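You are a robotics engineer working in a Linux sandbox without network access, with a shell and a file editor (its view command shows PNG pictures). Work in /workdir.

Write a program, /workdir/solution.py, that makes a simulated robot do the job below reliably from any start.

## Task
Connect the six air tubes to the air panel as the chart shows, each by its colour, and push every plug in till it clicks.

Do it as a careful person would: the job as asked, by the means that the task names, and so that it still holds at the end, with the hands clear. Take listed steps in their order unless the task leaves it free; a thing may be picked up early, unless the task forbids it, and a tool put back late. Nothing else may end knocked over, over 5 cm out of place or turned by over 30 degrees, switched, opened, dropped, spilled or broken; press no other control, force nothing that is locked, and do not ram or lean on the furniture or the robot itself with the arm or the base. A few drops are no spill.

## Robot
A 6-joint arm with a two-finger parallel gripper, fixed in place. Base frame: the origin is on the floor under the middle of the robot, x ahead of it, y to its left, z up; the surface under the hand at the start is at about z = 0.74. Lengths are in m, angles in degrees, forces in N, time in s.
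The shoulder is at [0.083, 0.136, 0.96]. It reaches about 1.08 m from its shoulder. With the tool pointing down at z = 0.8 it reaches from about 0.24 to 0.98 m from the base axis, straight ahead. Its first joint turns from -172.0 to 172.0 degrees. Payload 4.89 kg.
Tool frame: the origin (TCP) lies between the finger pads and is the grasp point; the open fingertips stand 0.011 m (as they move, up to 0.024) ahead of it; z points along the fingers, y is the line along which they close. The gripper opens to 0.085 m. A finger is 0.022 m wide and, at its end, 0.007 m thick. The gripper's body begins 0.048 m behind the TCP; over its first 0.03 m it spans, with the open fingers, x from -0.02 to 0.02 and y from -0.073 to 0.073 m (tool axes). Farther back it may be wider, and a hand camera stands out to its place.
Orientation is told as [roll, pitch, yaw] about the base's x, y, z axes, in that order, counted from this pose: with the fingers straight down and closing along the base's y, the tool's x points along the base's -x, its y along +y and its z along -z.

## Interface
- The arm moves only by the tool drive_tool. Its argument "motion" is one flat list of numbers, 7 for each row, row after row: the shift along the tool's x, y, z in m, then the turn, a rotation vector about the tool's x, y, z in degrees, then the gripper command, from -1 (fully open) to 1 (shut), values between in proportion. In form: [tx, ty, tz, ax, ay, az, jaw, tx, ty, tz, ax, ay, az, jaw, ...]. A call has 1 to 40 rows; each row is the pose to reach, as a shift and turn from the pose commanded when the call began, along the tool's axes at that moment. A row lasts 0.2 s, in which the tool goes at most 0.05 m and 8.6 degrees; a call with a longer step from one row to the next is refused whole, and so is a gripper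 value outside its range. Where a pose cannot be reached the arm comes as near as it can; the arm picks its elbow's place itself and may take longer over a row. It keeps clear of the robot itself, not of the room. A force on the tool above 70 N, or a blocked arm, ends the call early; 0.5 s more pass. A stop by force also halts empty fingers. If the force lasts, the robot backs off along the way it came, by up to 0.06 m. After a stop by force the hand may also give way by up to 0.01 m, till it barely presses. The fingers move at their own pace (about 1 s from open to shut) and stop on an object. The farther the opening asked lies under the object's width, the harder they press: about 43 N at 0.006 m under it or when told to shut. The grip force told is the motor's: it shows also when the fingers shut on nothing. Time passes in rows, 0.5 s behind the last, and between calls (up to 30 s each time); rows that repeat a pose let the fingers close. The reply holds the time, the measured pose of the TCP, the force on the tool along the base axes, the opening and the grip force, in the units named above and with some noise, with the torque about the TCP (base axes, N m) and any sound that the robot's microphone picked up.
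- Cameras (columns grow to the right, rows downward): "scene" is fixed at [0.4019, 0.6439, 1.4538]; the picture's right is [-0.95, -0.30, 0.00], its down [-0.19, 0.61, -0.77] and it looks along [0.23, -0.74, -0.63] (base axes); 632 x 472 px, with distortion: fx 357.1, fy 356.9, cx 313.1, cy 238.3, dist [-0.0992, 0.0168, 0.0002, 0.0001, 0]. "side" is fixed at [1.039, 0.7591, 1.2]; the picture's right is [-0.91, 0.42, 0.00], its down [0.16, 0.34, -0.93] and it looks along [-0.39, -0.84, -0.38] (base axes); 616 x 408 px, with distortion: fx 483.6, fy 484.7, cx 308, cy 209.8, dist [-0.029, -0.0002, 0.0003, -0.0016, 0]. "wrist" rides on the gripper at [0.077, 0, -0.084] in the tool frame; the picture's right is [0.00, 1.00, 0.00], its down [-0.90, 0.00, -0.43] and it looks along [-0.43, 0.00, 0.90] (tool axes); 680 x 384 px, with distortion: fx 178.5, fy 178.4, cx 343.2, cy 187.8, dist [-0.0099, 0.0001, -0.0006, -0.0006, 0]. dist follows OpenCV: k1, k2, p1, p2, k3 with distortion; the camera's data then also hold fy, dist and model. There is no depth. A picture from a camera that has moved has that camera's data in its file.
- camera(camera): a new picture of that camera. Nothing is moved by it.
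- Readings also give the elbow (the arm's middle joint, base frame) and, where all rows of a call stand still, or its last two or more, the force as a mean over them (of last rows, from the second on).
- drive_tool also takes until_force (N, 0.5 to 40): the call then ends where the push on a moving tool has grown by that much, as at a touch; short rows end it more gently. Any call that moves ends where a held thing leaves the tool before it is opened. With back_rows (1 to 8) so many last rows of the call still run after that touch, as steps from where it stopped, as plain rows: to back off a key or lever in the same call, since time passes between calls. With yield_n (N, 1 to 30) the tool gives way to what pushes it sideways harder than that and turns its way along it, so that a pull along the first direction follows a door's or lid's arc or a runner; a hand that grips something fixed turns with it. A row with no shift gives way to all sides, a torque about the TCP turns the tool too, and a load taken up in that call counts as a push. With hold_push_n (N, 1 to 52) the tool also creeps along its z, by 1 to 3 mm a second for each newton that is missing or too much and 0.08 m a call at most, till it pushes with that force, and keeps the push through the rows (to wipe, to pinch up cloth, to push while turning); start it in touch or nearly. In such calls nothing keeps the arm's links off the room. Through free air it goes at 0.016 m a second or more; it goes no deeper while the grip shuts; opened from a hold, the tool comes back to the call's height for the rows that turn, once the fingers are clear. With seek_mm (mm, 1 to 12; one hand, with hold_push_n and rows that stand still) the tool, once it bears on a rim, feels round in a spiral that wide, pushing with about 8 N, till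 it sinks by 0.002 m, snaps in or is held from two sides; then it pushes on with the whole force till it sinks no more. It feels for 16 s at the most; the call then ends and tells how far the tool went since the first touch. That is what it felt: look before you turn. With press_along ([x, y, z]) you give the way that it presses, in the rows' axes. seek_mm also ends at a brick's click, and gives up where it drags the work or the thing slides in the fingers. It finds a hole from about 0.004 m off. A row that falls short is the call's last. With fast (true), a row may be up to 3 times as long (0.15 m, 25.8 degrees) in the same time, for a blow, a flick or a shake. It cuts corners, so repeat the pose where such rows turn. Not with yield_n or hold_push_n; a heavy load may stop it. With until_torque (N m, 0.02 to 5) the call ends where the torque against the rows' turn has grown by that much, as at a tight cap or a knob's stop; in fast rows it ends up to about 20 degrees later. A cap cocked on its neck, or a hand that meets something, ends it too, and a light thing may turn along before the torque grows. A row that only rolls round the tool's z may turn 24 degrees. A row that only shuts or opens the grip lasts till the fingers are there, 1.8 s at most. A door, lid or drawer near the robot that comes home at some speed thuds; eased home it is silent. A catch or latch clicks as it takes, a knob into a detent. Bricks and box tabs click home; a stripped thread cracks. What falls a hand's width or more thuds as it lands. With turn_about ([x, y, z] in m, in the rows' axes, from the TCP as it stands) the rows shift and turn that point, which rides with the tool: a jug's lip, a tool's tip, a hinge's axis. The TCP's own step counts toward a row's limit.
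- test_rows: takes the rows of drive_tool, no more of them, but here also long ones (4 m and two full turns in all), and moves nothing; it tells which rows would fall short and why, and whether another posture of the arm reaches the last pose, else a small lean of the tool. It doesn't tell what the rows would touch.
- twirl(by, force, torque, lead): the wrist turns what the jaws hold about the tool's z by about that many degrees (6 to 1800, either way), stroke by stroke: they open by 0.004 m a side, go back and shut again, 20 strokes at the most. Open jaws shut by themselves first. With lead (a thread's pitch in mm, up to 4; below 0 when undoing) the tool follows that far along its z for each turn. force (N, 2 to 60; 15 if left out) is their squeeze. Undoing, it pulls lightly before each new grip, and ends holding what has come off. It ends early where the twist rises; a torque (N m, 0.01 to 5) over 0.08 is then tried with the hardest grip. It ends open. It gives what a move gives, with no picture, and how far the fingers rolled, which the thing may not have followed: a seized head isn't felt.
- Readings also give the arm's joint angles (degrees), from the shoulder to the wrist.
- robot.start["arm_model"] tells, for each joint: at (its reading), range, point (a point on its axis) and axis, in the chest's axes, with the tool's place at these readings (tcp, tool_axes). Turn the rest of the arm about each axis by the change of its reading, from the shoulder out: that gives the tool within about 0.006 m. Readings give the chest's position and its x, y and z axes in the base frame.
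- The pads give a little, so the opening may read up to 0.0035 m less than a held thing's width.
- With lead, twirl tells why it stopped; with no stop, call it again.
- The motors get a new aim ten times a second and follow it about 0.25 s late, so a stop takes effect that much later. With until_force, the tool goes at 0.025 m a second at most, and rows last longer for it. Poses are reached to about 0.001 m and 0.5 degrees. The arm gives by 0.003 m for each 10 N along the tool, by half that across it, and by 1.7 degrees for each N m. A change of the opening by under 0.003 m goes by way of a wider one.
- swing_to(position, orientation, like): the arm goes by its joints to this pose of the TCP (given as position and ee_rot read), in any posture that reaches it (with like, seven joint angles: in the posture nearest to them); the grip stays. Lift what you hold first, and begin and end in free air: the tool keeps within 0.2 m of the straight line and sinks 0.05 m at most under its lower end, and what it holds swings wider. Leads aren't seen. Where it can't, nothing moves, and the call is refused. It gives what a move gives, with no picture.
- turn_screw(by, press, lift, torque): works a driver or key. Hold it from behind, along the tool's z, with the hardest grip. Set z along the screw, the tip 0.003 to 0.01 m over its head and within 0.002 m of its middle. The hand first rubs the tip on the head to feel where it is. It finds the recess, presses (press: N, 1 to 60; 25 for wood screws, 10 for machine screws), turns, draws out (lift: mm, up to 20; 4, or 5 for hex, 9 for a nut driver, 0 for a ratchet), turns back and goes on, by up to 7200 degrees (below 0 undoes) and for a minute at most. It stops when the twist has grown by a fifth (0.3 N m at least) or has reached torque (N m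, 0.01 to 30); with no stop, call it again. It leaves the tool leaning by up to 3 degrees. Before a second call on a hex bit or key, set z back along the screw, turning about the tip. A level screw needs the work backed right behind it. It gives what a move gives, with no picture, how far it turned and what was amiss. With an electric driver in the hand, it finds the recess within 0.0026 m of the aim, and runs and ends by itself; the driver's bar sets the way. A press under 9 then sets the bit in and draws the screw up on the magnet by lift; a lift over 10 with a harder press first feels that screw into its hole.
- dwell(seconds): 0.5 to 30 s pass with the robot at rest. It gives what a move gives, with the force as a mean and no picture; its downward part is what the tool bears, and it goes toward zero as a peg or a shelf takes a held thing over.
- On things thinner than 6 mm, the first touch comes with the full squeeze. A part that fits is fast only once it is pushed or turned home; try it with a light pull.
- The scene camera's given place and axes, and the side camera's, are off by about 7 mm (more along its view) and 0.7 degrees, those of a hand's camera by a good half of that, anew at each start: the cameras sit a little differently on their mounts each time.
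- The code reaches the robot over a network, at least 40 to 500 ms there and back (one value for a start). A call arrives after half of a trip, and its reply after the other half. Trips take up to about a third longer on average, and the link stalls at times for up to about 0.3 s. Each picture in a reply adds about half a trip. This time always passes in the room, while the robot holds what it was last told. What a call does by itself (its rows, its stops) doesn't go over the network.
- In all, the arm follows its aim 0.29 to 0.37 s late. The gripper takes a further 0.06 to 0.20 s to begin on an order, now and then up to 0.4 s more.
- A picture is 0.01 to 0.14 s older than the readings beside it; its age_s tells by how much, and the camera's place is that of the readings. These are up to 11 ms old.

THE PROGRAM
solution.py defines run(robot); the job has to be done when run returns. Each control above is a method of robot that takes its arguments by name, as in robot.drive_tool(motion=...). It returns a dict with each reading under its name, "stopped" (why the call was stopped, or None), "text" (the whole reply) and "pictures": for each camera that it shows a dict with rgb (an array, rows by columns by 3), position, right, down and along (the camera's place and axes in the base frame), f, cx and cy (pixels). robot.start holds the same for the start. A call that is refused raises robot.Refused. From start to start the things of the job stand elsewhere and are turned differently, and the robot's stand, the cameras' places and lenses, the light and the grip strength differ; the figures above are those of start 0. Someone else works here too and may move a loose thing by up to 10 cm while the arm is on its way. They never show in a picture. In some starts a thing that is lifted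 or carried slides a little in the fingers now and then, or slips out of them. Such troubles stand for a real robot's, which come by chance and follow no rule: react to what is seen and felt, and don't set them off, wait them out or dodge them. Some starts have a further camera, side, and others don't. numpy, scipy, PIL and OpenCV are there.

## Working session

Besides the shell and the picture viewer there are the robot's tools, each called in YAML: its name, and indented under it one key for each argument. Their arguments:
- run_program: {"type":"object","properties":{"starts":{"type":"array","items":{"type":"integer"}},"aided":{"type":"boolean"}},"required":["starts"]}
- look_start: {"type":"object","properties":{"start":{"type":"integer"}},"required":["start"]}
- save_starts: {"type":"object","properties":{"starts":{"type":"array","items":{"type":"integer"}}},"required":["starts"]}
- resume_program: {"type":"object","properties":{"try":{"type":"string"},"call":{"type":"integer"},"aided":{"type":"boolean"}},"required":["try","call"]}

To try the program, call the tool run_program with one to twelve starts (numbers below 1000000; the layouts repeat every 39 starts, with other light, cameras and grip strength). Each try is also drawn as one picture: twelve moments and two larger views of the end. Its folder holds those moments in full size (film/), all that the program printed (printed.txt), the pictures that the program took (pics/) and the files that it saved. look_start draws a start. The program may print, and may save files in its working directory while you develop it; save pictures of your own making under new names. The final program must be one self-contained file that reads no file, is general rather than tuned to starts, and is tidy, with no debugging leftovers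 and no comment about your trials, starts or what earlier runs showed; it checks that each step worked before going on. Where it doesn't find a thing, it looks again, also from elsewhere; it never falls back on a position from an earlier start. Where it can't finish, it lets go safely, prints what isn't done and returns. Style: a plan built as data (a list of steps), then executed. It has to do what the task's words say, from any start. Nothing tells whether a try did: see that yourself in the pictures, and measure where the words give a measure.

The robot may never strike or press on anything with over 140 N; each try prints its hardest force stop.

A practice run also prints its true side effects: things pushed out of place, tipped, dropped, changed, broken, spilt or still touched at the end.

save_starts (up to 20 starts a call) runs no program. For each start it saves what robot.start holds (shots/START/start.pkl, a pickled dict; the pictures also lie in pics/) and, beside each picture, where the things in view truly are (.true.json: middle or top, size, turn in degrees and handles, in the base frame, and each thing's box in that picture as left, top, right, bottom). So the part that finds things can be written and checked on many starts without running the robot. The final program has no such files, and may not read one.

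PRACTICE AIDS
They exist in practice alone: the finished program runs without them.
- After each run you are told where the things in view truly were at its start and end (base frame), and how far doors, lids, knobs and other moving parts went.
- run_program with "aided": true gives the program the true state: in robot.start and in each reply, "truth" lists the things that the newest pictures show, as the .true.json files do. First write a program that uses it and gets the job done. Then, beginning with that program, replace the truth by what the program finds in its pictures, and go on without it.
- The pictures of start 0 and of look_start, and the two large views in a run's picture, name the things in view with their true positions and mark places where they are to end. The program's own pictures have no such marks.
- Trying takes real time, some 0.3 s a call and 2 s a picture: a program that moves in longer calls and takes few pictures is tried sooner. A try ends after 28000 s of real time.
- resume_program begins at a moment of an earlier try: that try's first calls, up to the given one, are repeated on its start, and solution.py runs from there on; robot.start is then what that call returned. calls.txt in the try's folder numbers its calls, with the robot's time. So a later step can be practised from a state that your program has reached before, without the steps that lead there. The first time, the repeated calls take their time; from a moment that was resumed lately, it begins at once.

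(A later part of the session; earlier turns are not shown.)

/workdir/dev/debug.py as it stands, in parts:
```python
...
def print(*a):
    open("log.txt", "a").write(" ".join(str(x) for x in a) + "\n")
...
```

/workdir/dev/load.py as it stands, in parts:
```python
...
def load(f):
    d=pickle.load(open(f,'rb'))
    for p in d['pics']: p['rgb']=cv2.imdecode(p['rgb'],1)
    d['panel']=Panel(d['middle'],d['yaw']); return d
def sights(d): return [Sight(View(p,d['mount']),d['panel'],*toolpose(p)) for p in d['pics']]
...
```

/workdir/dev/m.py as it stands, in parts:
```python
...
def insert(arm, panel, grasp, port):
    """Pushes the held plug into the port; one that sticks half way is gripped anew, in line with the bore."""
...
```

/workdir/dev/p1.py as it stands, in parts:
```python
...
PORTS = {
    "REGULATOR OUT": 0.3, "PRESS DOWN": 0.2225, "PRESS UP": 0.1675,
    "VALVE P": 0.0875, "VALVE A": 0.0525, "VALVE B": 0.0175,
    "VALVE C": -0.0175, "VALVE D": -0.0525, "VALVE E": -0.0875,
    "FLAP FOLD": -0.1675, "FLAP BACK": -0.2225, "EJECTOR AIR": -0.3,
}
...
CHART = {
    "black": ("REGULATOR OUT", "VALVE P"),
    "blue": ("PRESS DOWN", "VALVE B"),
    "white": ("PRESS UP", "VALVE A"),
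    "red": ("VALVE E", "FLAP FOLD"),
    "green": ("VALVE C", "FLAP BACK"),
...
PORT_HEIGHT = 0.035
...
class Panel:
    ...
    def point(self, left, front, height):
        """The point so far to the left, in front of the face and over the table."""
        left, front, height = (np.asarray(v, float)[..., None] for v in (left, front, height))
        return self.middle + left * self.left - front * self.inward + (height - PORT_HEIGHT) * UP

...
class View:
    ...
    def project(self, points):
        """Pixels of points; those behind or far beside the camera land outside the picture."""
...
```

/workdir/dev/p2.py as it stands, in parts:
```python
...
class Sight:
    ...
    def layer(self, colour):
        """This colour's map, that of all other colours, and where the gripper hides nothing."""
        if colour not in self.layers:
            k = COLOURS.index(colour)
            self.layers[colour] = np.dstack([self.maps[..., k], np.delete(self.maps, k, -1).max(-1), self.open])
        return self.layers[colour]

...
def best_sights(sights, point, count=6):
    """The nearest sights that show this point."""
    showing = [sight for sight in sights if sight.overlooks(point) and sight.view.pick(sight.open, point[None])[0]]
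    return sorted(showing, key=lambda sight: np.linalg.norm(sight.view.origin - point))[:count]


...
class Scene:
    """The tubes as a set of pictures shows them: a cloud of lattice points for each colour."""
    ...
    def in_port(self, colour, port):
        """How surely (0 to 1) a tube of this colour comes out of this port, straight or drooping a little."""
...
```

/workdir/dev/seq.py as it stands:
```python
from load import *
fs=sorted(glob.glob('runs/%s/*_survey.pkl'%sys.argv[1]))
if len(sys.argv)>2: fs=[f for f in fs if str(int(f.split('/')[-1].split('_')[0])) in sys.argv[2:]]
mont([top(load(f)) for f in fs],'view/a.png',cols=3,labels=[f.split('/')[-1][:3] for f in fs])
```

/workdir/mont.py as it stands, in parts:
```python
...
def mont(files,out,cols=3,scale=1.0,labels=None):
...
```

run_program:
  starts: [42,56,77,52,44,66,41,64]

```text
start 42: the program ran to its end; ended at 1670 s after 840 calls; force stops 0; side effects: none; picture: runs/017_start42/film.png
truly, at the start (base frame, m): black air tube middle [0.565, -0.438, 0.746]; black plug middle [0.77, -0.521, 0.747], turned 71.0 degrees; black plug middle [0.355, -0.369, 0.747], turned -107.0 degrees; blue air tube middle [0.47, -0.571, 0.743]; blue plug middle [0.687, -0.563, 0.747], turned -89.0 degrees; blue plug middle [0.252, -0.576, 0.747], turned -93.0 degrees; white air tube middle [0.317, -0.54, 0.744]; white plug middle [0.49, -0.546, 0.747], turned 91.0 degrees; white plug middle [0.146, -0.522, 0.747], turned -98.0 degrees; red air tube middle [0.479, -0.501, 0.744]; red plug middle [0.634, -0.499, 0.747], turned 93.0 degrees; red plug middle [0.324, -0.502, 0.747], turned -91.0 degrees; green air tube middle [0.528, -0.456, 0.743]; green plug middle [0.745, -0.453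, 0.747], turned 93.0 degrees; green plug middle [0.31, -0.458, 0.747], turned 92.0 degrees; yellow air tube middle [0.451, -0.419, 0.748]
truly, at the end (base frame, m): black air tube middle [0.637, -0.484, 0.76]; black plug middle [0.527, -0.589, 0.776], turned -1.0 degrees; black plug middle [0.74, -0.59, 0.776], turned 2.0 degrees; blue air tube middle [0.562, -0.485, 0.768]; blue plug middle [0.662, -0.59, 0.776], turned 2.0 degrees; blue plug middle [0.458, -0.59, 0.776], turned -1.0 degrees; white air tube middle [0.554, -0.5, 0.777]; white plug middle [0.608, -0.59, 0.776], turned 180.0 degrees; white plug middle [0.492, -0.59, 0.776], turned -177.0 degrees; red air tube middle [0.308, -0.508, 0.764]; red plug middle [0.353, -0.59, 0.776], turned 177.0 degrees; red plug middle [0.272, -0.59, 0.776], turned -71.0 degrees; green air tube middle [0.325, -0.484, 0.766]; green plug middle [0.218, -0.59, 0.776], turned -179.0 degrees; green plug middle [0.422, -0.59, 0.776], turned -114.0 degrees; yellow air tube middle [0.269, -0.478, 0.771]
All twelve plugs clicked in. rounds 19 1276 s

start 56: the program ran to its end; ended at 1562 s after 726 calls; force stops 0; side effects: none; picture: runs/017_start56/film.png
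truly, at the start (base frame, m): black air tube middle [0.417, -0.462, 0.743]; black plug middle [0.638, -0.465, 0.747], turned 94.0 degrees; black plug middle [0.2, -0.429, 0.747], turned -101.0 degrees; blue air tube middle [0.295, -0.635, 0.743]; blue plug middle [0.51, -0.671, 0.747], turned -100.0 degrees; blue plug middle [0.08, -0.6, 0.747], turned -99.0 degrees; white air tube middle [0.236, -0.673, 0.744]; white plug middle [0.408, -0.673, 0.747], turned 94.0 degrees; white plug middle [0.063, -0.674, 0.747], turned -96.0 degrees; red air tube middle [0.452, -0.617, 0.744]; red plug middle [0.606, -0.63, 0.747], turned 88.0 degrees; red plug middle [0.298, -0.603, 0.747], turned -96.0 degrees; green air tube middle [0.322, -0.53, 0.743]; green plug middle [0.533, -0.584, 0.747], turned 78.0 degrees; green plug middle [0.112, -0.471, 0.747], turned 71.0 degrees; yellow air tube middle [0.238, -0.563, 0.746]
truly, at the end (base frame, m): black air tube middle [0.539, -0.583, 0.761]; black plug middle [0.64, -0.69, 0.776], turned -176.0 degrees; black plug middle [0.428, -0.689, 0.776], turned 177.0 degrees; blue air tube middle [0.454, -0.584, 0.765]; blue plug middle [0.562, -0.69, 0.776], turned 5.0 degrees; blue plug middle [0.358, -0.69, 0.776], turned 174.0 degrees; white air tube middle [0.454, -0.603, 0.763]; white plug middle [0.508, -0.69, 0.776], turned 2.0 degrees; white plug middle [0.393, -0.69, 0.776], turned -8.0 degrees; red air tube middle [0.207, -0.606, 0.769]; red plug middle [0.172, -0.69, 0.776], turned 51.0 degrees; red plug middle [0.253, -0.69, 0.776], turned -5.0 degrees; green air tube middle [0.227, -0.584, 0.765]; green plug middle [0.323, -0.69, 0.776], turned -178.0 degrees; green plug middle [0.118, -0.69, 0.776], turned -170.0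 degrees; yellow air tube middle [0.167, -0.578, 0.772]
All twelve plugs clicked in. rounds 14 1093 s

start 77: the program ran to its end; ended at 1246 s after 552 calls; force stops 0; side effects: none; picture: runs/017_start77/film.png
truly, at the start (base frame, m): black air tube middle [0.532, 0.083, 0.743]; black plug middle [0.686, 0.242, 0.747], turned -49.0 degrees; black plug middle [0.379, -0.077, 0.747], turned 137.0 degrees; blue air tube middle [0.608, -0.081, 0.76]; blue plug middle [0.8, 0.013, 0.8], turned -55.0 degrees; blue plug middle [0.408, -0.163, 0.747], turned 111.0 degrees; white air tube middle [0.559, -0.142, 0.744]; white plug middle [0.696, -0.039, 0.747], turned 129.0 degrees; white plug middle [0.421, -0.247, 0.747], turned -56.0 degrees; red air tube middle [0.689, -0.108, 0.784]; red plug middle [0.606, 0.017, 0.75], turned 4.0 degrees; red plug middle [0.773, -0.236, 0.787], turned -129.0 degrees; green air tube middle [0.669, -0.033, 0.744]; green plug middle [0.838, 0.104, 0.747], turned 134.0 degrees; green plug middle [0.489, -0.155, 0.747], turned -58.0 degrees; yellow air tube middle [0.528, 0.015, 0.743]
truly, at the end (base frame, m): black air tube middle [0.722, 0.109, 0.764]; black plug middle [0.87, 0.106, 0.776], turned 42.0 degrees; black plug middle [0.719, -0.044, 0.776], turned -138.0 degrees; blue air tube middle [0.667, 0.052, 0.763]; blue plug middle [0.67, -0.093, 0.776], turned -134.0 degrees; blue plug middle [0.815, 0.051, 0.776], turned -135.0 degrees; white air tube middle [0.675, 0.038, 0.769]; white plug middle [0.776, 0.012, 0.776], turned -161.0 degrees; white plug middle [0.695, -0.069, 0.776], turned -103.0 degrees; red air tube middle [0.514, -0.132, 0.777]; red plug middle [0.539, -0.225,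 0.776], turned 46.0 degrees; red plug middle [0.596, -0.168, 0.776], turned 44.0 degrees; green air tube middle [0.503, -0.112, 0.766]; green plug middle [0.645, -0.118, 0.776], turned -147.0 degrees; green plug middle [0.5, -0.263, 0.776], turned -66.0 degrees; yellow air tube middle [0.451, -0.153, 0.768]
All twelve plugs clicked in. rounds 12 1014 s

start 52: the program ran to its end; ended at 2461 s after 1374 calls; force stops 0; side effects: air blue a on the floor; air blue b on the floor; picture: runs/017_start52/film.png
truly, at the start (base frame, m): black air tube middle [0.788, 0.0, 0.743]; black plug middle [0.958, 0.142, 0.747], turned -46.0 degrees; black plug middle [0.617, -0.141, 0.747], turned 131.0 degrees; blue air tube middle [0.724, -0.145, 0.749]; blue plug middle [0.888, -0.016, 0.748], turned -77.0 degrees; blue plug middle [0.613, -0.328, 0.747], turned 157.0 degrees; white air tube middle [0.745, -0.278, 0.744]; white plug middle [0.868, -0.157, 0.747], turned 139.0 degrees; white plug middle [0.622, -0.4, 0.747], turned -57.0 degrees; red air tube middle [0.852, -0.1, 0.744]; red plug middle [0.961, 0.01, 0.747], turned 138.0 degrees; red plug middle [0.742, -0.209, 0.747], turned -46.0 degrees; green air tube middle [0.764, -0.043, 0.75]; green plug middle [0.948, 0.055, 0.747], turned -50.0 degrees; green plug middle [0.566, -0.042, 0.723], turned 85.0 degrees; yellow air tube middle [0.622, -0.179, 0.745]
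truly, at the end (base frame, m): black air tube middle [0.899, 0.004, 0.765]; black plug middle [1.046, 0.0, 0.776], turned 44.0 degrees; black plug middle [0.896, -0.15, 0.776], turned -139.0 degrees; blue air tube middle [0.384, 0.125, 0.004]; blue plug middle [0.285, -0.068, 0.007], turned -30.0 degrees; blue plug middle [0.468, 0.325, 0.007], turned 159.0 degrees; white air tube middle [0.823, -0.071, 0.765]; white plug middle [0.735, -0.182, 0.748], turned 179.0 degrees; white plug middle [0.952, -0.093, 0.775], turned -118.0 degrees; red air tube middle [0.68, -0.248, 0.771]; red plug middle [0.715, -0.331, 0.776], turned 141.0 degrees; red plug middle [0.773, -0.274, 0.776], turned 41.0 degrees; green air tube middle [0.673, -0.223, 0.77]; green plug middle [0.822, -0.224, 0.776], turned -136.0 degrees; green plug middle [0.677, -0.369, 0.775], turned -136.0 degrees; yellow air tube middle [0.639, -0.25, 0.77]
Not done: blue to PRESS DOWN, blue to VALVE B, white to VALVE A, white to PRESS UP. rounds 41 1825 s

start 44: the program ran to its end; ended at 1815 s after 1062 calls; force stops 0; side effects: none; picture: runs/017_start44/film.png
truly, at the start (base frame, m): black air tube middle [0.585, 0.121, 0.743]; black plug middle [0.753, 0.266, 0.747], turned -54.0 degrees; black plug middle [0.418, -0.024, 0.747], turned 132.0 degrees; blue air tube middle [0.594, -0.141, 0.78]; blue plug middle [0.807, -0.125, 0.805], turned 88.0 degrees; blue plug middle [0.39, -0.202, 0.748], turned -71.0 degrees; white air tube middle [0.726, -0.13, 0.795]; white plug middle [0.885, -0.138, 0.759], turned -34.0 degrees; white plug middle [0.567, -0.108, 0.752], turned 38.0 degrees; red air tube middle [0.707, -0.01, 0.744]; red plug middle [0.803, 0.112, 0.747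], turned -55.0 degrees; red plug middle [0.615, -0.134, 0.747], turned -37.0 degrees; green air tube middle [0.732, 0.133, 0.743]; green plug middle [0.907, 0.262, 0.747], turned 128.0 degrees; green plug middle [0.546, 0.021, 0.747], turned -63.0 degrees; yellow air tube middle [0.507, -0.067, 0.746]
truly, at the end (base frame, m): black air tube middle [0.758, 0.144, 0.758]; black plug middle [0.905, 0.141, 0.776], turned -76.0 degrees; black plug middle [0.754, -0.009, 0.776], turned -137.0 degrees; blue air tube middle [0.701, 0.086, 0.77]; blue plug middle [0.705, -0.058, 0.776], turned -135.0 degrees; blue plug middle [0.85, 0.087, 0.776], turned -135.0 degrees; white air tube middle [0.732, -0.126, 0.792]; white plug middle [0.888, -0.136, 0.754], turned 13.0 degrees; white plug middle [0.574, -0.09, 0.751], turned -20.0 degrees; red air tube middle [0.541, -0.107, 0.763]; red plug middle [0.574, -0.189, 0.776], turned 49.0 degrees; red plug middle [0.631, -0.133, 0.776], turned 44.0 degrees; green air tube middle [0.537, -0.077, 0.767]; green plug middle [0.68, -0.083, 0.776], turned -162.0 degrees; green plug middle [0.536, -0.228, 0.776], turned -124.0 degrees; yellow air tube middle [0.492, -0.113, 0.772]
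Not done: white to VALVE A, white to PRESS UP. rounds 29 1349 s

start 66: the program ran to its end; ended at 1728 s after 807 calls; force stops 0; side effects: none; picture: runs/017_start66/film.png
truly, at the start (base frame, m): black air tube middle [0.796, 0.002, 0.743]; black plug middle [0.973, 0.135, 0.747], turned -59.0 degrees; black plug middle [0.62, -0.132, 0.747], turned 128.0 degrees; blue air tube middle [0.741, -0.177, 0.743]; blue plug middle [0.886, -0.014, 0.747], turned -42.0 degrees; blue plug middle [0.599, -0.342, 0.747], turned -42.0 degrees; white air tube middle [0.771, -0.223, 0.744]; white plug middle [0.894, -0.102, 0.747], turned 136.0 degrees; white plug middle [0.648, -0.343, 0.747], turned -47.0 degrees; red air tube middle [0.943, -0.082, 0.744]; red plug middle [1.051, 0.029, 0.747], turned 138.0 degrees; red plug middle [0.834, -0.192, 0.747], turned -46.0 degrees; green air tube middle [0.901, -0.03, 0.743]; green plug middle [1.041, 0.135, 0.747], turned -43.0 degrees; green plug middle [0.772, -0.206, 0.747], turned 147.0 degrees; yellow air tube middle [0.587, -0.226, 0.743]
truly, at the end (base frame, m): black air tube middle [0.9, 0.004, 0.76]; black plug middle [1.046, 0.0, 0.775], turned 38.0 degrees; black plug middle [0.896, -0.15, 0.775], turned 61.0 degrees; blue air tube middle [0.841, -0.056, 0.768]; blue plug middle [0.846, -0.2, 0.776], turned 49.0 degrees; blue plug middle [0.992, -0.055, 0.776], turned -132.0 degrees; white air tube middle [0.853, -0.067, 0.766]; white plug middle [0.952, -0.093, 0.775], turned -120.0 degrees; white plug middle [0.871, -0.175, 0.776], turned -131.0 degrees; red air tube middle [0.943, -0.082, 0.744]; red plug middle [1.051, 0.029, 0.747], turned -45.0 degrees; red plug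 middle [0.838, -0.196, 0.747], turned 139.0 degrees; green air tube middle [0.678, -0.219, 0.768]; green plug middle [0.677, -0.369, 0.776], turned 49.0 degrees; green plug middle [0.822, -0.225, 0.776], turned 46.0 degrees; yellow air tube middle [0.627, -0.26, 0.764]
Not done: red to FLAP FOLD, red to VALVE E. rounds 23 1170 s

start 41: the program ran to its end; ended at 1649 s after 692 calls; force stops 0; side effects: none; picture: runs/017_start41/film.png
truly, at the start (base frame, m): black air tube middle [0.665, -0.019, 0.743]; black plug middle [0.829, 0.129, 0.747], turned -54.0 degrees; black plug middle [0.501, -0.168, 0.747], turned 133.0 degrees; blue air tube middle [0.661, -0.22, 0.749]; blue plug middle [0.842, -0.098, 0.747], turned 126.0 degrees; blue plug middle [0.48, -0.341, 0.747], turned -58.0 degrees; white air tube middle [0.631, -0.31, 0.746]; white plug middle [0.769, -0.207, 0.747], turned -53.0 degrees; white plug middle [0.488, -0.407, 0.747], turned 124.0 degrees; red air tube middle [0.677, -0.203, 0.753]; red plug middle [0.761, -0.072, 0.748], turned -78.0 degrees; red plug middle [0.598, -0.336, 0.758], turned 173.0 degrees; green air tube middle [0.702, -0.188, 0.743]; green plug middle [0.817, -0.003, 0.747], turned -30.0 degrees; green plug middle [0.586, -0.373, 0.747], turned 113.0 degrees; yellow air tube middle [0.555, -0.156, 0.743]
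truly, at the end (base frame, m): black air tube middle [0.773, -0.057, 0.762]; black plug middle [0.754, -0.22, 0.776], turned 42.0 degrees; black plug middle [0.9, -0.067, 0.775], turned 61.0 degrees; blue air tube middle [0.701, -0.126, 0.768]; blue plug middle [0.705, -0.27, 0.776], turned -136.0 degrees; blue plug middle [0.85, -0.126, 0.776], turned -137.0 degrees; white air tube middle [0.703, -0.146, 0.778]; white plug middle [0.73, -0.246, 0.776], turned 45.0 degrees; white plug middle [0.811, -0.164, 0.776], turned 57.0 degrees; red air tube middle [0.549, -0.31, 0.774]; red plug middle [0.574, -0.401, 0.776], turned 45.0 degrees; red plug middle [0.631, -0.345, 0.776], turned 44.0 degrees; green air tube middle [0.538, -0.289, 0.762]; green plug middle [0.68, -0.295, 0.776], turned 97.0 degrees; green plug middle [0.536, -0.44, 0.776], turned -133.0 degrees; yellow air tube middle [0.487, -0.33, 0.763]
All twelve plugs clicked in. rounds 16 1154 s

start 64: the program ran to its end; ended at 1448 s after 622 calls; force stops 0; side effects: none; picture: runs/017_start64/film.png
truly, at the start (base frame, m): black air tube middle [0.691, 0.045, 0.743]; black plug middle [0.867, 0.179, 0.747], turned -58.0 degrees; black plug middle [0.516, -0.09, 0.747], turned 129.0 degrees; blue air tube middle [0.547, -0.257, 0.744]; blue plug middle [0.649, -0.066, 0.75], turned 160.0 degrees; blue plug middle [0.436, -0.445, 0.747], turned -33.0 degrees; white air tube middle [0.383, -0.179, 0.728]; white plug middle [0.284, -0.122, 0.617], turned -155.0 degrees; white plug middle [0.525, -0.256, 0.752], turned 66.0 degrees; red air tube middle [0.439, -0.152, 0.745]; red plug middle [0.303, -0.156, 0.686], turned 132.0 degrees; red plug middle [0.591, -0.153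, 0.75], turned -91.0 degrees; green air tube middle [0.691, -0.044, 0.743]; green plug middle [0.866, 0.085, 0.747], turned -55.0 degrees; green plug middle [0.518, -0.177, 0.747], turned 131.0 degrees; yellow air tube middle [0.61, -0.196, 0.746]
truly, at the end (base frame, m): black air tube middle [0.791, 0.039, 0.771]; black plug middle [0.94, 0.035, 0.776], turned 40.0 degrees; black plug middle [0.79, -0.114, 0.776], turned 37.0 degrees; blue air tube middle [0.735, -0.021, 0.774]; blue plug middle [0.741, -0.164, 0.776], turned -134.0 degrees; blue plug middle [0.885, -0.019, 0.776], turned -126.0 degrees; white air tube middle [0.742, -0.037, 0.768]; white plug middle [0.847, -0.058, 0.776], turned 44.0 degrees; white plug middle [0.765, -0.14, 0.776], turned 46.0 degrees; red air tube middle [0.582, -0.205, 0.777]; red plug middle [0.666, -0.238, 0.776], turned 44.0 degrees; red plug middle [0.61, -0.295, 0.776], turned 45.0 degrees; green air tube middle [0.573, -0.185, 0.761]; green plug middle [0.716, -0.189, 0.776], turned -137.0 degrees; green plug middle [0.571, -0.334, 0.776], turned -134.0 degrees; yellow air tube middle [0.522, -0.225, 0.758]
All twelve plugs clicked in. rounds 14 1033 s
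```

```bash
cd /workdir; cut -c1-210 runs/017_start52/log.txt | head -120
```

```text
01 green VALVE C call 37 next ['black', 'white', 'blue', 'yellow', 'red'] 
   pick plug [266.1 119.4   6.7] fit 1.05 turn 86 pitch -1.6 cost 0.3 rp [0. 0.] open 22.0 [-5.   0.  17.5]
     ! call 51 ['lay_out', 'carry']  | heard thud, thud F [-0.2 -0.1 -0.7] [-385.2   87.9  491.9]
   push True [-0.8 11.9  0.2] roll -1 w 13.3
03 green FLAP BACK call 82 next ['black', 'blue', 'white', 'red', 'yellow'] 
FLAP BACK: other tubes crowd the green plug
05 green FLAP BACK call 113 next ['black', 'blue', 'white', 'red', 'yellow'] 
   pick plug [-175.   179.9    6.9] fit 0.65 turn -102 pitch 0.9 cost 9.6 rp [-10.   0.] open 18.5 [-9.   0.  19.7]
FLAP BACK: the fingers, 5 mm apart, don't hold the green tube as meant
07 green FLAP BACK call 148 next ['black', 'blue', 'white', 'red', 'yellow'] 
FLAP BACK: other tubes crowd the green plug
09 green FLAP BACK call 179 next ['black', 'blue', 'white', 'red', 'yellow'] 
   pick TUBE [-302.2  188.7    7.3] fit 1.00 turn -94 pitch 1.8 cost 14.6 rp [-18.    1.8] open 14.0 [ 0.   0.  21.1]
   hold [-1.   0.  22.2] width 5.6
   set down [-345.7  108.6    3.4]
10 green FLAP BACK call 208 next ['black', 'blue', 'white', 'red', 'yellow'] 
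   pick plug [-347.5  167.7    6.7] fit 1.02 turn -86 pitch -0.9 cost 0.1 rp [0. 0.] open 22.0 [-5.   0.  17.5]
   push True [-0.7 14.1  0.5] roll -0 w 14.1
12 black REGULATOR OUT call 248 next ['yellow', 'white', 'red', 'blue'] 
   pick plug [335.4 173.4   5.7] fit 1.10 turn 86 pitch -0.7 cost 0.3 rp [0. 0.] open 22.0 [-5.   0.  17.5]
   push True [-0.3 11.3  0.1] roll 23 w 13.7
14 black VALVE P call 292 next ['blue', 'white', 'red', 'yellow'] 
   pick plug [-60.1 145.9  13.2] fit 0.91 turn -88 pitch -4.1 cost 2.9 rp [-28.   -4.1] open 18.5 [-5.   0.  18.9]
   push False [-0.9 16.4  4. ] roll 0 w 13.4
   regrip
   push True [-1.3 11.2  0.5] roll -2 w 13.6
16 yellow VALVE D call 337 next ['red', 'white', 'blue'] 
   pick plug [125.8 206.2   6.4] fit 0.99 turn 91 pitch -0.6 cost 0.0 rp [0. 0.] open 22.0 [-5.   0.  17.5]
   push True [-0.5 12.6 -0.2] roll -1 w 13.5
18 yellow EJECTOR AIR call 381 next ['blue', 'white', 'red'] 
   pick plug [-404.4  181.7    7. ] fit 1.02 turn -80 pitch -1.3 cost 0.0 rp [0. 0.] open 22.0 [-5.   0.  17.5]
   push True [-0.2 11.9  0.4] roll -0 w 13.5
20 red FLAP FOLD call 421 next ['white', 'blue'] 
   pick plug [243.9  78.2   7.3] fit 1.04 turn 91 pitch -0.2 cost 0.5 rp [0. 0.] open 22.0 [-5.   0.  17.5]
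   push True [-0.5 12.1  0.5] roll -1 w 14.0
22 red VALVE E call 464 next ['blue', 'white'] 
   pick plug [-121.9  310.1   -5. ] fit 1.00 turn 167 pitch 13.0 cost 1.3 rp [10. 13.] open 18.5 [-1.   0.  17.5]
   push False [-1.1 16.4  3.2] roll 0 w 13.6
   regrip
   push True [-1.  11.8 -0.7] roll -3 w 13.6
24 white VALVE A call 509 next ['blue'] 
   pick TUBE [-53.8  25.8   5.6] fit 1.00 turn 76 pitch 9.5 cost 96.5 rp [-9.9 -2.3] open 14.0 [ 0.   0.  21.1]
     ! call 511 ['pick', 'pick'] stopped in row 8: the force on the tool changed by as much as was asked; th | heard None F [-0.8  0.5  1.5] [-53.2  33.9  63. ]
VALVE A: the way down to the white tube is barred
25 white VALVE A call 534 next ['blue'] 
   pick TUBE [-277.4   27.4    8.4] fit 1.00 turn -88 pitch 8.9 cost 31.4 rp [ 12.2 -12.6] open 20.0 [ 0.   0.  21.3]
     ! call 539 ['lift_out', 'carry'] stopped in row 4: the force on the tool changed by as much as was asked; th | heard None F [-0.9 -1.6 -2.8] [-271.6   39.5   62.8]
VALVE A: the white tube is caught
     ! call 541 ['set_down'] stopped in row 15: the force on the tool changed by as much as was asked; t | heard None F [0.  0.1 1.3] [-329.6   69.    34. ]
   set down [-337.2   69.    13. ]
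26 white VALVE A call 564 next ['blue'] 
   pick TUBE [-131.9   39.9   19.7] fit 1.00 turn -105 pitch -6.6 cost 20.2 rp [10.  -6.6] open 20.0 [ 0.  0. 14.]
   hold [ 0.7  0.  15.6] width 4.6
     ! call 572 ['set_down'] stopped in row 14: the force on the tool changed by as much as was asked; t | heard None F [-0.1 -0.8  1.1] [-211.   129.2   33.3]
   set down [-210.2  129.1   17.7]
27 white VALVE A call 595 next ['blue'] 
   pick plug [-162.9  212.8    7.3] fit 1.00 turn 48 pitch -0.7 cost 0.2 rp [0. 0.] open 22.0 [-5.   0.  17.5]
   push True [-0.9 12.7 -0.1] roll -0 w 13.6
29 white PRESS UP call 639 next ['blue'] 
   pick plug [252.1 232.9  12.3] fit 0.81 turn 110 pitch 20.5 cost 0.0 rp [ 0.  20.5] open 22.0 [-5.   0.  17.5]
   push True [-0.7 10.6  2.4] roll -0 w 13.6
32 white PRESS UP call 687 next ['blue'] 
   pick TUBE [143.5 120.3  31.2] fit 1.00 turn 231 pitch 27.1 cost 11.0 rp [  0.  -27.1] open 20.0 [ 0.  0. 14.]
   hold [ 0.1  0.  15.6] width 5.3
     ! call 692 ['lay_anew', 'carry'] stopped in row 11: the force on the tool changed by as much as was asked; t | heard None F [ 2.6  0.8 -3.6] [123.7  87.3 115.9]
PRESS UP: the white tube is caught
     ! call 693 ['put_back', 'carry'] stopped in row 8: the force on the tool changed by as much as was asked; th | heard None F [ 1.9 -3.9 -2.8] [168.7 115.7  92.5]
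     ! call 694 ['set_down'] stopped in row 6: the force on the tool changed by as much as was asked; th | heard None F [-1.2  0.9  0.2] [169.  116.4  74.5]
   set down [168.9 116.4  58.9]
33 white PRESS UP call 717 next ['blue'] 
   pick TUBE [158.  116.3  40.1] fit 1.00 turn 227 pitch 19.1 cost 14.0 rp [  0.  -19.1] open 20.0 [ 0.  0. 14.]
   hold [ 0.2  0.  15. ] width 5.0
     ! call 722 ['lay_anew', 'carry'] stopped in row 9: the force on the tool changed by as much as was asked; th | heard None F [ 2.7 -0.1 -3.9] [137.4  88.1 111.3]
PRESS UP: the white tube is caught
     ! call 723 ['put_back', 'carry'] stopped in row 6: the force on the tool changed by as much as was asked; th | heard None F [ 3.  -3.9 -3. ] [153.1 107.6  93.3]
     ! call 724 ['set_down'] stopped in row 7: the force on the tool changed by as much as was asked; th | heard None F [-1.6  1.5  0.2] [154.  110.1  70.3]
   set down [153.8 110.2  55.3]
34 white PRESS UP call 747 next ['blue'] 
   pick TUBE [169.9  90.3  42.5] fit 1.00 turn 183 pitch -2.9 cost 17.3 rp [0.  2.9] open 20.0 [ 0.  0. 14.]
   hold [-1.1  0.  15.7] width 4.7
     ! call 752 ['lay_anew', 'carry'] stopped in row 5: the force on the tool changed by as much as was asked; th | heard None F [ 0.6  1.1 -4.2] [151.   73.   93.5]
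PRESS UP: the white tube is caught
     ! call 753 ['put_back', 'carry'] stopped in row 4: the force on the tool changed by as much as was asked; th | heard None F [ 3.9 -3.  -5.2] [158.1  81.1  90. ]
     ! call 754 ['set_down'] stopped in row 5: the force on the tool changed by as much as was asked; th | heard None F [-1.6  1.4 -1.8] [159.4  83.4  79.8]
   set down [159.5  82.3  64.1]
35 white PRESS UP call 777 next ['blue'] 
   pick TUBE [ 83.4 137.1  17. ] fit 1.00 turn 254 pitch -2.9 cost 20.4 rp [0.  2.9] open 20.0 [ 0.  0. 14.]
   hold [ 0.8  0.  15.3] width 4.6
     ! call 784 ['lay_anew', 'carry'] stopped in row 14: the force on the tool changed by as much as was asked; t | heard None F [ 0.6 -4.5 -3.3] [ 98.1  96.4 106.6]
PRESS UP: the white tube is caught
   set down [ 85.  138.7  11.6]
     ! call 790 ['sight_from', 'look_from']  | heard pop F [ 1.4 -0.1  0.5] [182.6 204.1 188.7]
37 white VALVE A call 817 next ['blue'] 
   pick plug [-2.8 67.7 30.5] fit 1.20 turn -51 pitch -14.1 cost 0.0 rp [  0.  -14.1] open 22.0 [-5.   0.  17.5]
     ! call 830 ['lift_out', 'carry'] stopped in row 22: the force on the tool changed by as much as was asked; t | heard None F [ 1.9  0.5 -4.6] [ 60.1  89.9 332.1]
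VALVE A: the white tube is caught
     ! call 832 ['set_down'] stopped in row 15: the force on the tool changed by as much as was asked; t | heard None F [-0.1 -0.6  1.2] [29.9 73.5 26. ]
   set down [26.2 70.7  7.6]
     ! call 836 ['sight_from', 'look_from']  | heard thud F [ 0.7 -0.1  0.5] [-21.  201.1 185.7]
39 white VALVE A call 855 next ['blue'] 
   pick plug [-23.8  70.4  35.9] fit 1.23 turn -40 pitch -2.2 cost 0.6 rp [ 0.  -2.2] open 18.5 [-9.   0.  17.5]
     ! call 868 ['lift_out', 'carry'] stopped in row 20: the force on the tool changed by as much as was asked; t | heard None F [ 2.5  0.9 -4.5] [ 25.3  93.6 317.6]
VALVE A: the white tube is caught
     ! call 870 ['set_down'] stopped in row 15: the force on the tool changed by as much as was asked; t | heard None F [ 0.3  0.2 -0.3] [ 9.3 75.5 26.6]
   set down [ 4.5 69.7  7.7]
41 white VALVE A call 893 next ['blue'] 
VALVE A: the white plug isn't there to be taken
43 white VALVE A call 924 next ['blue'] 
VALVE A: other tubes crowd the white plug
45 white VALVE A call 955 next ['blue'] 
   pick TUBE [168.7  45.8  39.8] fit 1.00 turn 2 pitch 9.7 cost 23.0 rp [0.  9.7] open 20.0 [ 0.  0. 14.]
   hold [ 0.1  0.  14.4] width 5.0
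     ! call 960 ['lift_out', 'carry'] stopped in row 2: the force on the tool changed by as much as was asked; th | heard None F [-0.9 -1.1 -3.4] [168.1  44.   59.4]
VALVE A: the white tube is caught
     ! call 961 ['put_back', 'carry'] stopped in row 2: the force on the tool changed by as much as was asked; th | heard None F [ 2.  -2.9 -4.8] [167.5  45.4  60.6]
     ! call 962 ['set_down'] stopped in row 5: the force on the tool changed by as much as was asked; th | heard None F [-1.3 -1.   2.1] [167.7  46.   48.2]
   set down [167.7  47.4  33.9]
46 white PRESS UP call 985 next ['blue'] doubted
   regrip
   push False [-1.  12.9  0.8] roll 2 w 13.7
```

```bash
cd /workdir; cut -c1-190 runs/017_start44/log.txt | grep -v "push True" | head -80; echo; cut -c1-190 runs/017_start66/log.txt | grep -v "push True" | head -60
```

```text
01 black REGULATOR OUT call 38 next ['blue', 'white', 'green', 'yellow', 'red'] 
   pick plug [276.9 206.1   5.9] fit 0.96 turn 87 pitch -1.4 cost 0.4 rp [0. 0.] open 22.0 [-5.   0.  17.5]
03 black VALVE P call 82 next ['blue', 'white', 'red', 'green', 'yellow'] 
VALVE P: the black plug isn't there to be taken
05 black VALVE P call 113 next ['blue', 'white', 'red', 'green', 'yellow'] 
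VALVE P: the black plug isn't there to be taken
07 black VALVE P call 144 next ['blue', 'white', 'red', 'green', 'yellow'] 
   pick plug [-46.7 126.6   8.1] fit 0.95 turn -79 pitch -6.7 cost 16.5 rp [-18.   -6.7] open 18.5 [ 4.   0.  21.5]
VALVE P: the fingers don't get round the black plug
09 black VALVE P call 179 next ['blue', 'white', 'red', 'green', 'yellow'] 
   pick plug [-45.9 128.3   9.2] fit 0.95 turn -80 pitch -0.9 cost 12.2 rp [-18.   -0.9] open 22.0 [-5.   0.  20.4]
11 blue PRESS DOWN call 219 next ['white', 'green', 'yellow', 'red'] 
   pick plug [-304.5  129.8    8.3] fit 0.95 turn -112 pitch 1.2 cost 1.4 rp [0. 0.] open 18.5 [-9.   0.  17.5]
     ! call 230 ['pick', 'pick'] stopped in row 11: the force on the tool changed by as much as was asked; t | heard None F [0.1 0.  0.3] [-296.3  126.8   27.7]
   hold [-8.7  0.  21.7] width 14.0
13 blue VALVE B call 263 next ['white', 'red', 'green', 'yellow'] 
VALVE B: other tubes crowd the blue plug
15 blue VALVE B call 294 next ['white', 'red', 'green', 'yellow'] 
   pick plug [-116.8  136.4    7.9] fit 1.00 turn -77 pitch 2.3 cost 16.4 rp [-10.2 -11.8] open 18.5 [ 4.   0.  21.1]
VALVE B: the fingers don't get round the blue plug
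17 blue VALVE B call 329 next ['white', 'red', 'green', 'yellow'] 
   pick plug [126.7 141.9  23.7] fit 0.65 turn -104 pitch 6.6 cost 12.0 rp [28.   6.6] open 18.5 [-9.   0.  17.5]
VALVE B: the fingers, 6 mm apart, don't hold the blue tube as meant
19 blue VALVE B call 364 next ['white', 'red', 'green', 'yellow'] 
   pick TUBE [-87.1 144.5   7.5] fit 1.00 turn -72 pitch -0.3 cost 12.1 rp [ 0.  -0.3] open 20.0 [ 0.   0.  16.4]
   hold [-0.1  0.  18.1] width 5.4
   set down [-88.3 113.2   9.2]
20 blue VALVE B call 393 next ['white', 'red', 'green', 'yellow'] 
   pick plug [-117.9  109.3   12.9] fit 1.00 turn -71 pitch 0.6 cost 3.8 rp [28.   0.6] open 18.5 [-5.   0.  18.1]
22 red FLAP FOLD call 433 next ['white', 'green', 'yellow'] 
   pick plug [203.7  61.8   7.3] fit 0.99 turn 95 pitch -1.7 cost 1.0 rp [0. 0.] open 22.0 [-5.   0.  17.5]
24 red VALVE E call 476 next ['white', 'green', 'yellow'] 
   pick plug [ 59.6 133.1  23.6] fit 1.01 turn 92 pitch -10.5 cost 2.4 rp [  0.  -10.5] open 18.5 [ 4.   0.  17.5]
   push False [ 0.3 15.2  2.9] roll -1 w 13.6
   regrip
26 green FLAP BACK call 521 next ['yellow', 'white'] 
   pick plug [-37.1 179.1   6.9] fit 1.04 turn -106 pitch -0.8 cost 1.2 rp [0. 0.] open 22.0 [-5.   0.  17.5]
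28 green VALVE C call 565 next ['white', 'yellow'] 
   pick plug [128.1  76.1  24.6] fit 1.05 turn 70 pitch 13.0 cost 0.0 rp [ 0. 13.] open 22.0 [-5.   0.  17.5]
30 yellow EJECTOR AIR call 605 next ['white'] 
   pick plug [-365.1  104.5    8.3] fit 1.02 turn -88 pitch 0.2 cost 0.0 rp [0. 0.] open 22.0 [-5.   0.  17.5]
32 yellow VALVE D call 649 next ['white'] 
   pick plug [ 79.6 129.2   9.1] fit 1.00 turn 76 pitch 11.5 cost 2.1 rp [ 0.  11.5] open 22.0 [-5.   0.  17.5]
34 white VALVE A call 689 next [] 
VALVE A: the white plug isn't there to be taken
36 white VALVE A call 720 next [] 
VALVE A: the white plug isn't there to be taken
38 white VALVE A call 751 next [] 
VALVE A: the white plug isn't there to be taken
40 white VALVE A call 782 next [] 
VALVE A: the white plug isn't there to be taken
42 white VALVE A call 813 next [] 
VALVE A: the white plug isn't there to be taken
44 white VALVE A call 844 next [] 
VALVE A: the white plug isn't there to be taken
46 white VALVE A call 875 next [] 
VALVE A: the white plug isn't there to be taken
48 white VALVE A call 906 next [] 
VALVE A: the white plug isn't there to be taken
50 white VALVE A call 937 next [] 
VALVE A: the white plug isn't there to be taken
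52 white VALVE A call 968 next [] 
VALVE A: the white plug isn't there to be taken
54 white VALVE A call 999 next [] 
VALVE A: the white plug isn't there to be taken
56 white VALVE A call 1030 next [] 
VALVE A: the white plug isn't there to be taken
Not done: white to VALVE A, white to PRESS UP.

01 black REGULATOR OUT call 37 next ['red', 'blue', 'yellow', 'white', 'green'] 
   pick plug [341.1 158.2   6. ] fit 1.13 turn 81 pitch -0.2 cost 1.1 rp [0. 0.] open 18.5 [-9.   0.  17.5]
03 black VALVE P call 81 next ['blue', 'white', 'red', 'green', 'yellow'] 
   pick plug [-42.  150.2   6.2] fit 1.01 turn -80 pitch -1.4 cost 1.0 rp [0. 0.] open 18.5 [-1.   0.  17.5]
     ! call 92 ['pick', 'pick'] stopped in row 12: the force on the tool changed by as much as was asked; t | heard None F [0.2 0.2 2. ] [-40.9 150.7  29.2]
   hold [-1.2  0.  23.2] width 13.3
05 red FLAP FOLD call 121 next ['blue', 'yellow', 'white', 'green'] 
FLAP FOLD: the red plug isn't there to be taken
07 blue PRESS DOWN call 152 next ['yellow', 'green', 'white', 'red'] 
   pick plug [-255.1   84.9    7. ] fit 1.02 turn -86 pitch -0.8 cost 0.0 rp [0. 0.] open 22.0 [-5.   0.  17.5]
09 blue VALVE B call 196 next ['white', 'red', 'green', 'yellow'] 
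   pick plug [-111.6  151.8    6.9] fit 0.99 turn -79 pitch 0.3 cost 10.0 rp [-10.   0.] open 18.5 [-1.   0.  19.7]
   hold [-0.3  0.  22.1] width 13.5
11 yellow VALVE D call 236 next ['green', 'white', 'red'] 
   pick plug [-419.9  183.     7.3] fit 1.03 turn -92 pitch -0.9 cost 0.0 rp [0. 0.] open 22.0 [-5.   0.  17.5]
13 yellow EJECTOR AIR call 280 next ['white', 'red', 'green'] 
   pick plug [-416.5  181.1    7.3] fit 1.03 turn -81 pitch -0.4 cost 0.0 rp [0. 0.] open 22.0 [-5.   0.  17.5]
15 green VALVE C call 320 next ['white', 'red'] 
   pick plug [-37.   59.4   6.9] fit 1.02 turn -78 pitch -0.4 cost 2.7 rp [10.  0.] open 22.0 [-5.  0. 20.]
17 green FLAP BACK call 364 next ['white', 'red'] 
   pick plug [-313.   268.1    6.6] fit 1.06 turn -106 pitch -0.9 cost 0.0 rp [ 0.  -0.9] open 22.0 [-5.   0.  17.5]
19 white VALVE A call 404 next ['red'] 
   pick plug [117.2  45.2   7.4] fit 0.80 turn 88 pitch -2.6 cost 9.3 rp [-10.   0.] open 22.0 [-5.  0. 20.]
     ! call 417 ['lift_out', 'carry'] stopped in row 4: the force on the tool changed by as much as was asked; th | heard None F [-0.3  0.9 -3.1] [112.2  49.9  66.8]
VALVE A: the white tube is caught
     ! call 419 ['set_down'] stopped in row 15: the force on the tool changed by as much as was asked; t | heard None F [0.  0.  1.3] [171.2  69.6  28. ]
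   set down [176.6  69.2   6.7]
21 white VALVE A call 442 next ['red'] 
   pick plug [-163.    69.6    7.2] fit 1.10 turn -87 pitch -0.6 cost 0.0 rp [0. 0.] open 22.0 [-5.   0.  17.5]
   push False [ 0.  16.8 -3.1] roll 0 w 13.6
   regrip
23 white PRESS UP call 490 next ['red'] 
   pick plug [222.7 292.3   0.8] fit 1.11 turn 134 pitch 5.2 cost 4.8 rp [-10.    5.2] open 18.5 [-14.    0.   20.8]
   push False [-0.1 15.4  3.4] roll -0 w 13.8
   regrip
25 red FLAP FOLD call 535 next [] 
   pick TUBE [307.9  28.6   7.5] fit 1.00 turn 90 pitch -5.8 cost 32.9 rp [-18.   -5.8] open 14.0 [ 0.   0.  21.7]
     ! call 537 ['pick', 'pick'] stopped in row 9: the force on the tool changed by as much as was asked; th | heard None F [-0.2  0.1  0.9] [304.3  43.3  61.1]
FLAP FOLD: the way down to the red tube is barred
26 red FLAP FOLD call 560 next [] 
   pick TUBE [305.9  29.9  10.2] fit 1.00 turn 97 pitch -18.9 cost 33.5 rp [-18.  -18.9] open 14.0 [ 0.   0.  21.1]
FLAP FOLD: the way down to the red tube is barred
27 red FLAP FOLD call 585 next [] 
   pick TUBE [35.7 22.8  7.2] fit 1.00 turn -80 pitch 0.9 cost 25.3 rp [18.   0.9] open 14.0 [ 0.  0. 21.]
     ! call 587 ['pick', 'pick'] stopped in row 10: the force on the tool changed by as much as was asked; t | heard None F [-0.4  0.3 -2. ] [31.5 34.4 54. ]
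FLAP FOLD: the way down to the red tube is barred
28 red FLAP FOLD call 610 next [] 
   pick TUBE [161.4  27.7   5.3] fit 1.00 turn -106 pitch -1.5 cost 31.3 rp [10.  -1.5] open 14.0 [ 0.   0.  21.3]
     ! call 612 ['pick', 'pick'] stopped in row 8: the force on the tool changed by as much as was asked; th | heard None F [-0.4  1.5  0.5] [163.8  34.1  63.9]
FLAP FOLD: the way down to the red tube is barred
29 red FLAP FOLD call 635 next [] 
   pick TUBE [313.4  27.8   8. ] fit 1.00 turn 91 pitch -7.6 cost 47.6 rp [-18.   -7.6] open 14.0 [ 0.   0.  21.5]
     ! call 637 ['pick', 'pick'] stopped in row 9: the force on the tool changed by as much as was asked; th | heard None F [ 0.2 -0.4  1. ] [308.7  40.3  61.3]
FLAP FOLD: the way down to the red tube is barred
30 red FLAP FOLD call 660 next [] 
   pick TUBE [164.6  26.2   4.7] fit 1.00 turn -106 pitch -0.3 cost 45.5 rp [10.  -0.3] open 14.0 [ 0.   0.  21.6]
     ! call 662 ['pick', 'pick'] stopped in row 8: the force on the tool changed by as much as was asked; th | heard None F [-0.5  0.1  2. ] [167.8  33.7  62.7]
FLAP FOLD: the way down to the red tube is barred
31 red FLAP FOLD call 685 next [] 
   pick TUBE [91.  40.2 15.1] fit 1.00 turn -176 pitch -40.2 cost 38.0 rp [ 0.  18.2] open 20.0 [ 0.  0. 14.]
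```

```bash
cd /workdir; python3 dev/seq.py 017_start52 1 3 12 24 27 29 30 32 37
```

```text
(no output)
```

View /workdir/view/a.png

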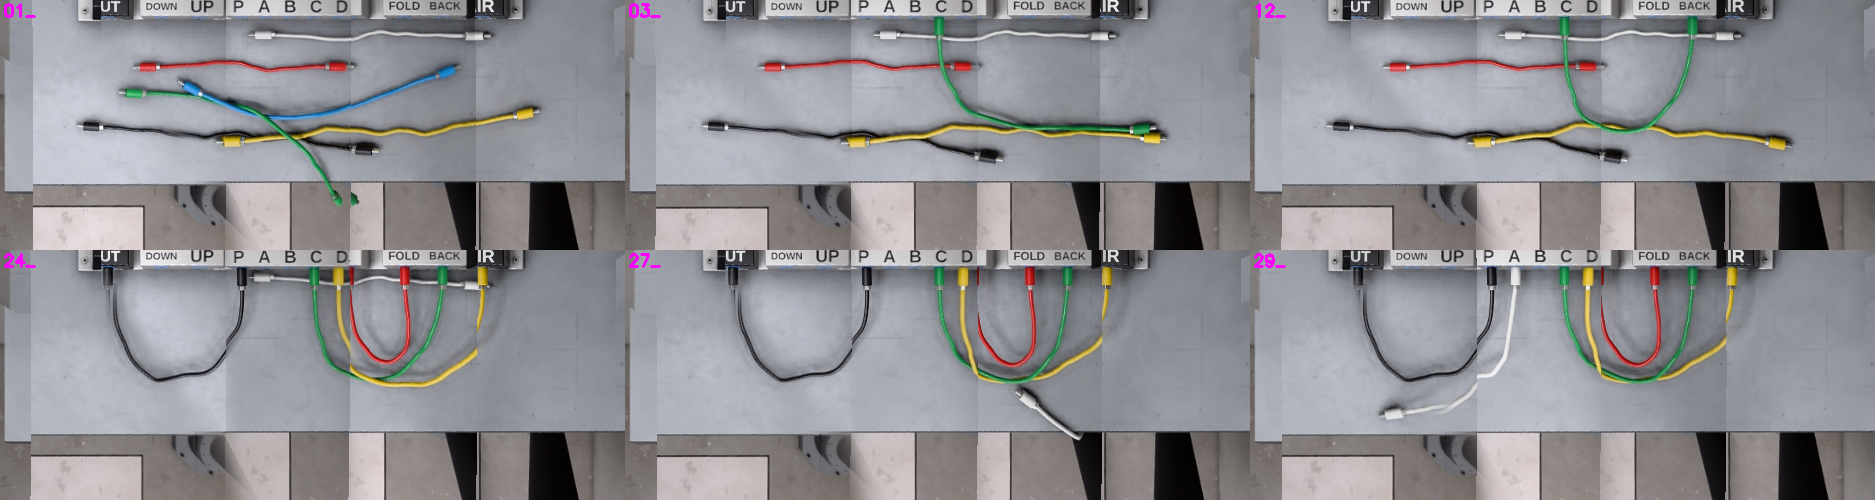

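```bash
cd /workdir; ls runs/017_start52/*.pkl | sed 's/.*\///' | tr '\n' ' ' | cut -c300-700; cat > dev/raw.py <<'E'
from load import *
# raw.py RUN n [indices]: raw pictures of one survey/near file
d=load(glob.glob('runs/%s/%02d_*.pkl'%(sys.argv[1],int(sys.argv[2])))[0])
idx=[int(i) for i in sys.argv[3:]] or range(len(d['pics']))
mont([d['pics'][i]['rgb'][...,::-1].copy() for i in idx],'view/a.png',cols=2 if len(idx)<5 else 3,labels=[str(i) for i in idx])
E
python3 dev/raw.py 017_start52 32; python3 - <<'E'
import sys; sys.path.insert(0,'/workdir/dev')
from load import *
for n in (31,32):
    d=load(glob.glob('runs/017_start52/%02d_*.pkl'%n)[0]); sc=Scene.__new__(Scene); sc.sights=sights(d); sc.panel=d['panel']
    print(d['kind'],[sc.in_port('white',p) for p in CHART['white']])
E
```

```text
 24_survey.pkl 25_survey.pkl 26_survey.pkl 27_survey.pkl 28_near.pkl 29_survey.pkl 30_near.pkl 31_survey.pkl 32_near.pkl 33_survey.pkl 34_survey.pkl 35_survey.pkl 36_survey.pkl 37_near.pkl 38_near.pkl 39_survey.pkl 40_near.pkl 41_survey.pkl 42_near.pkl 43_survey.pkl 44_near.pkl 45_survey.pkl 46_survey.pkl 47_survey.pkl 48_near.pkl 49_near.pkl 50_survey.pkl 51_near.pkl 52_survey.pkl 53_survey.pkl 54
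survey [0.0690359477124183, 0.9354575163398693]
near [0.0, 0.9979575163398694]
```

View /workdir/view/a.png

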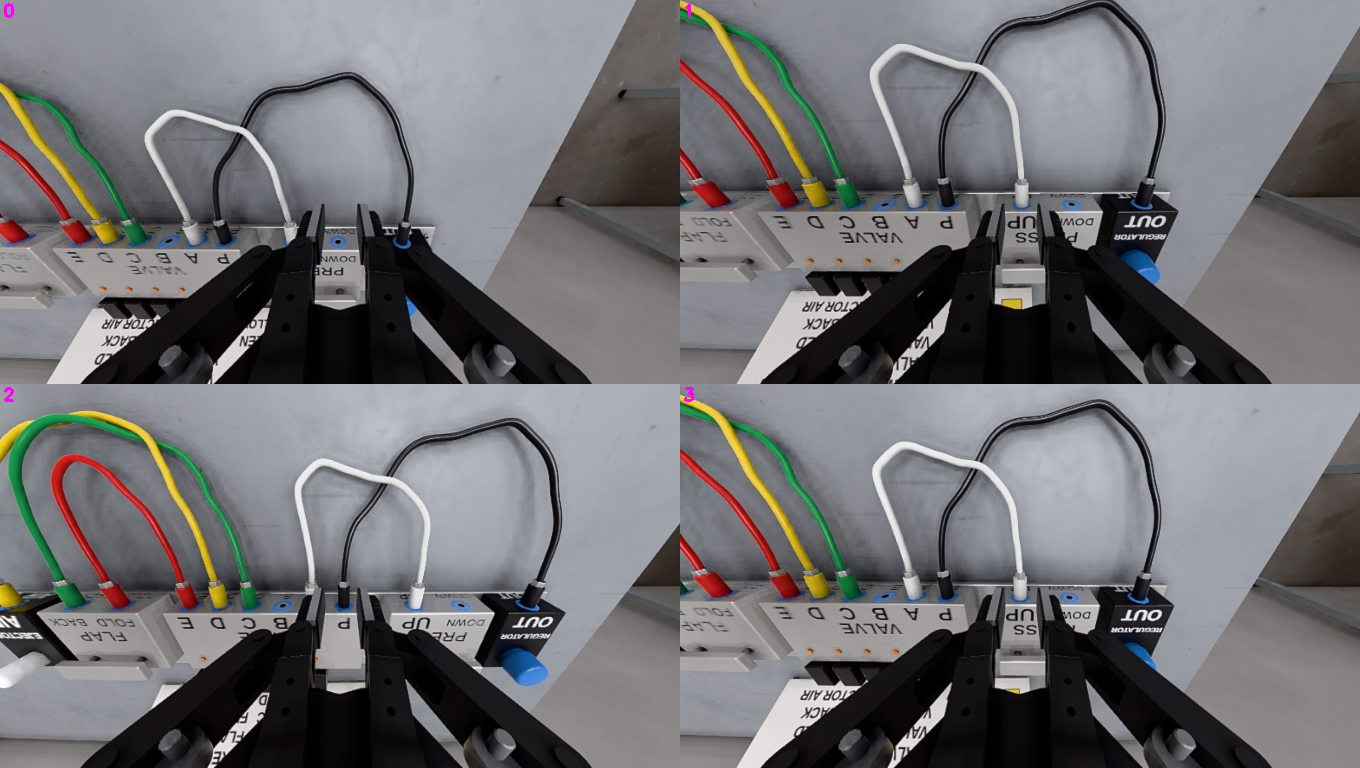

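```bash
cd /workdir; cat > dev/port.py <<'E'
from load import *
ims=[]
for a in sys.argv[1:]:
    r,n,c,k=a.split(':'); d=load(glob.glob('runs/%s/%02d_*.pkl'%(r,int(n)))[0]); S=sights(d); P=d['panel']
    points = P.point(PORTS[CHART[c][int(k)]], np.r_[0.01:0.024:0.003, 0.036:0.056:0.003], PORT_HEIGHT)
    for s in best_sights(S, points[0]):
        x,y=s.view.project(points[5]).astype(int); h=45
        im=cv2.copyMakeBorder(s.view.rgb[...,::-1],h,h,h,h,0)[y:y+2*h,x:x+2*h]; m=cv2.copyMakeBorder(s.layer(c)[...,[0,0,0]]//2+s.open[...,None]//4,h,h,h,h,0)[y:y+2*h,x:x+2*h]
        im,m=[cv2.resize(v,None,fx=2,fy=2,interpolation=cv2.INTER_CUBIC) for v in (im,m)]
        for q in s.view.project(points): cv2.circle(m,tuple(((q-(x-h,y-h)+.5)*2).astype(int)),1,(255,0,255),-1)
        ims+=[im,m]
mont(ims,'view/a.png',cols=8)
E
python3 dev/port.py 017_start52:31:white:0
```

```text
(no output)
```

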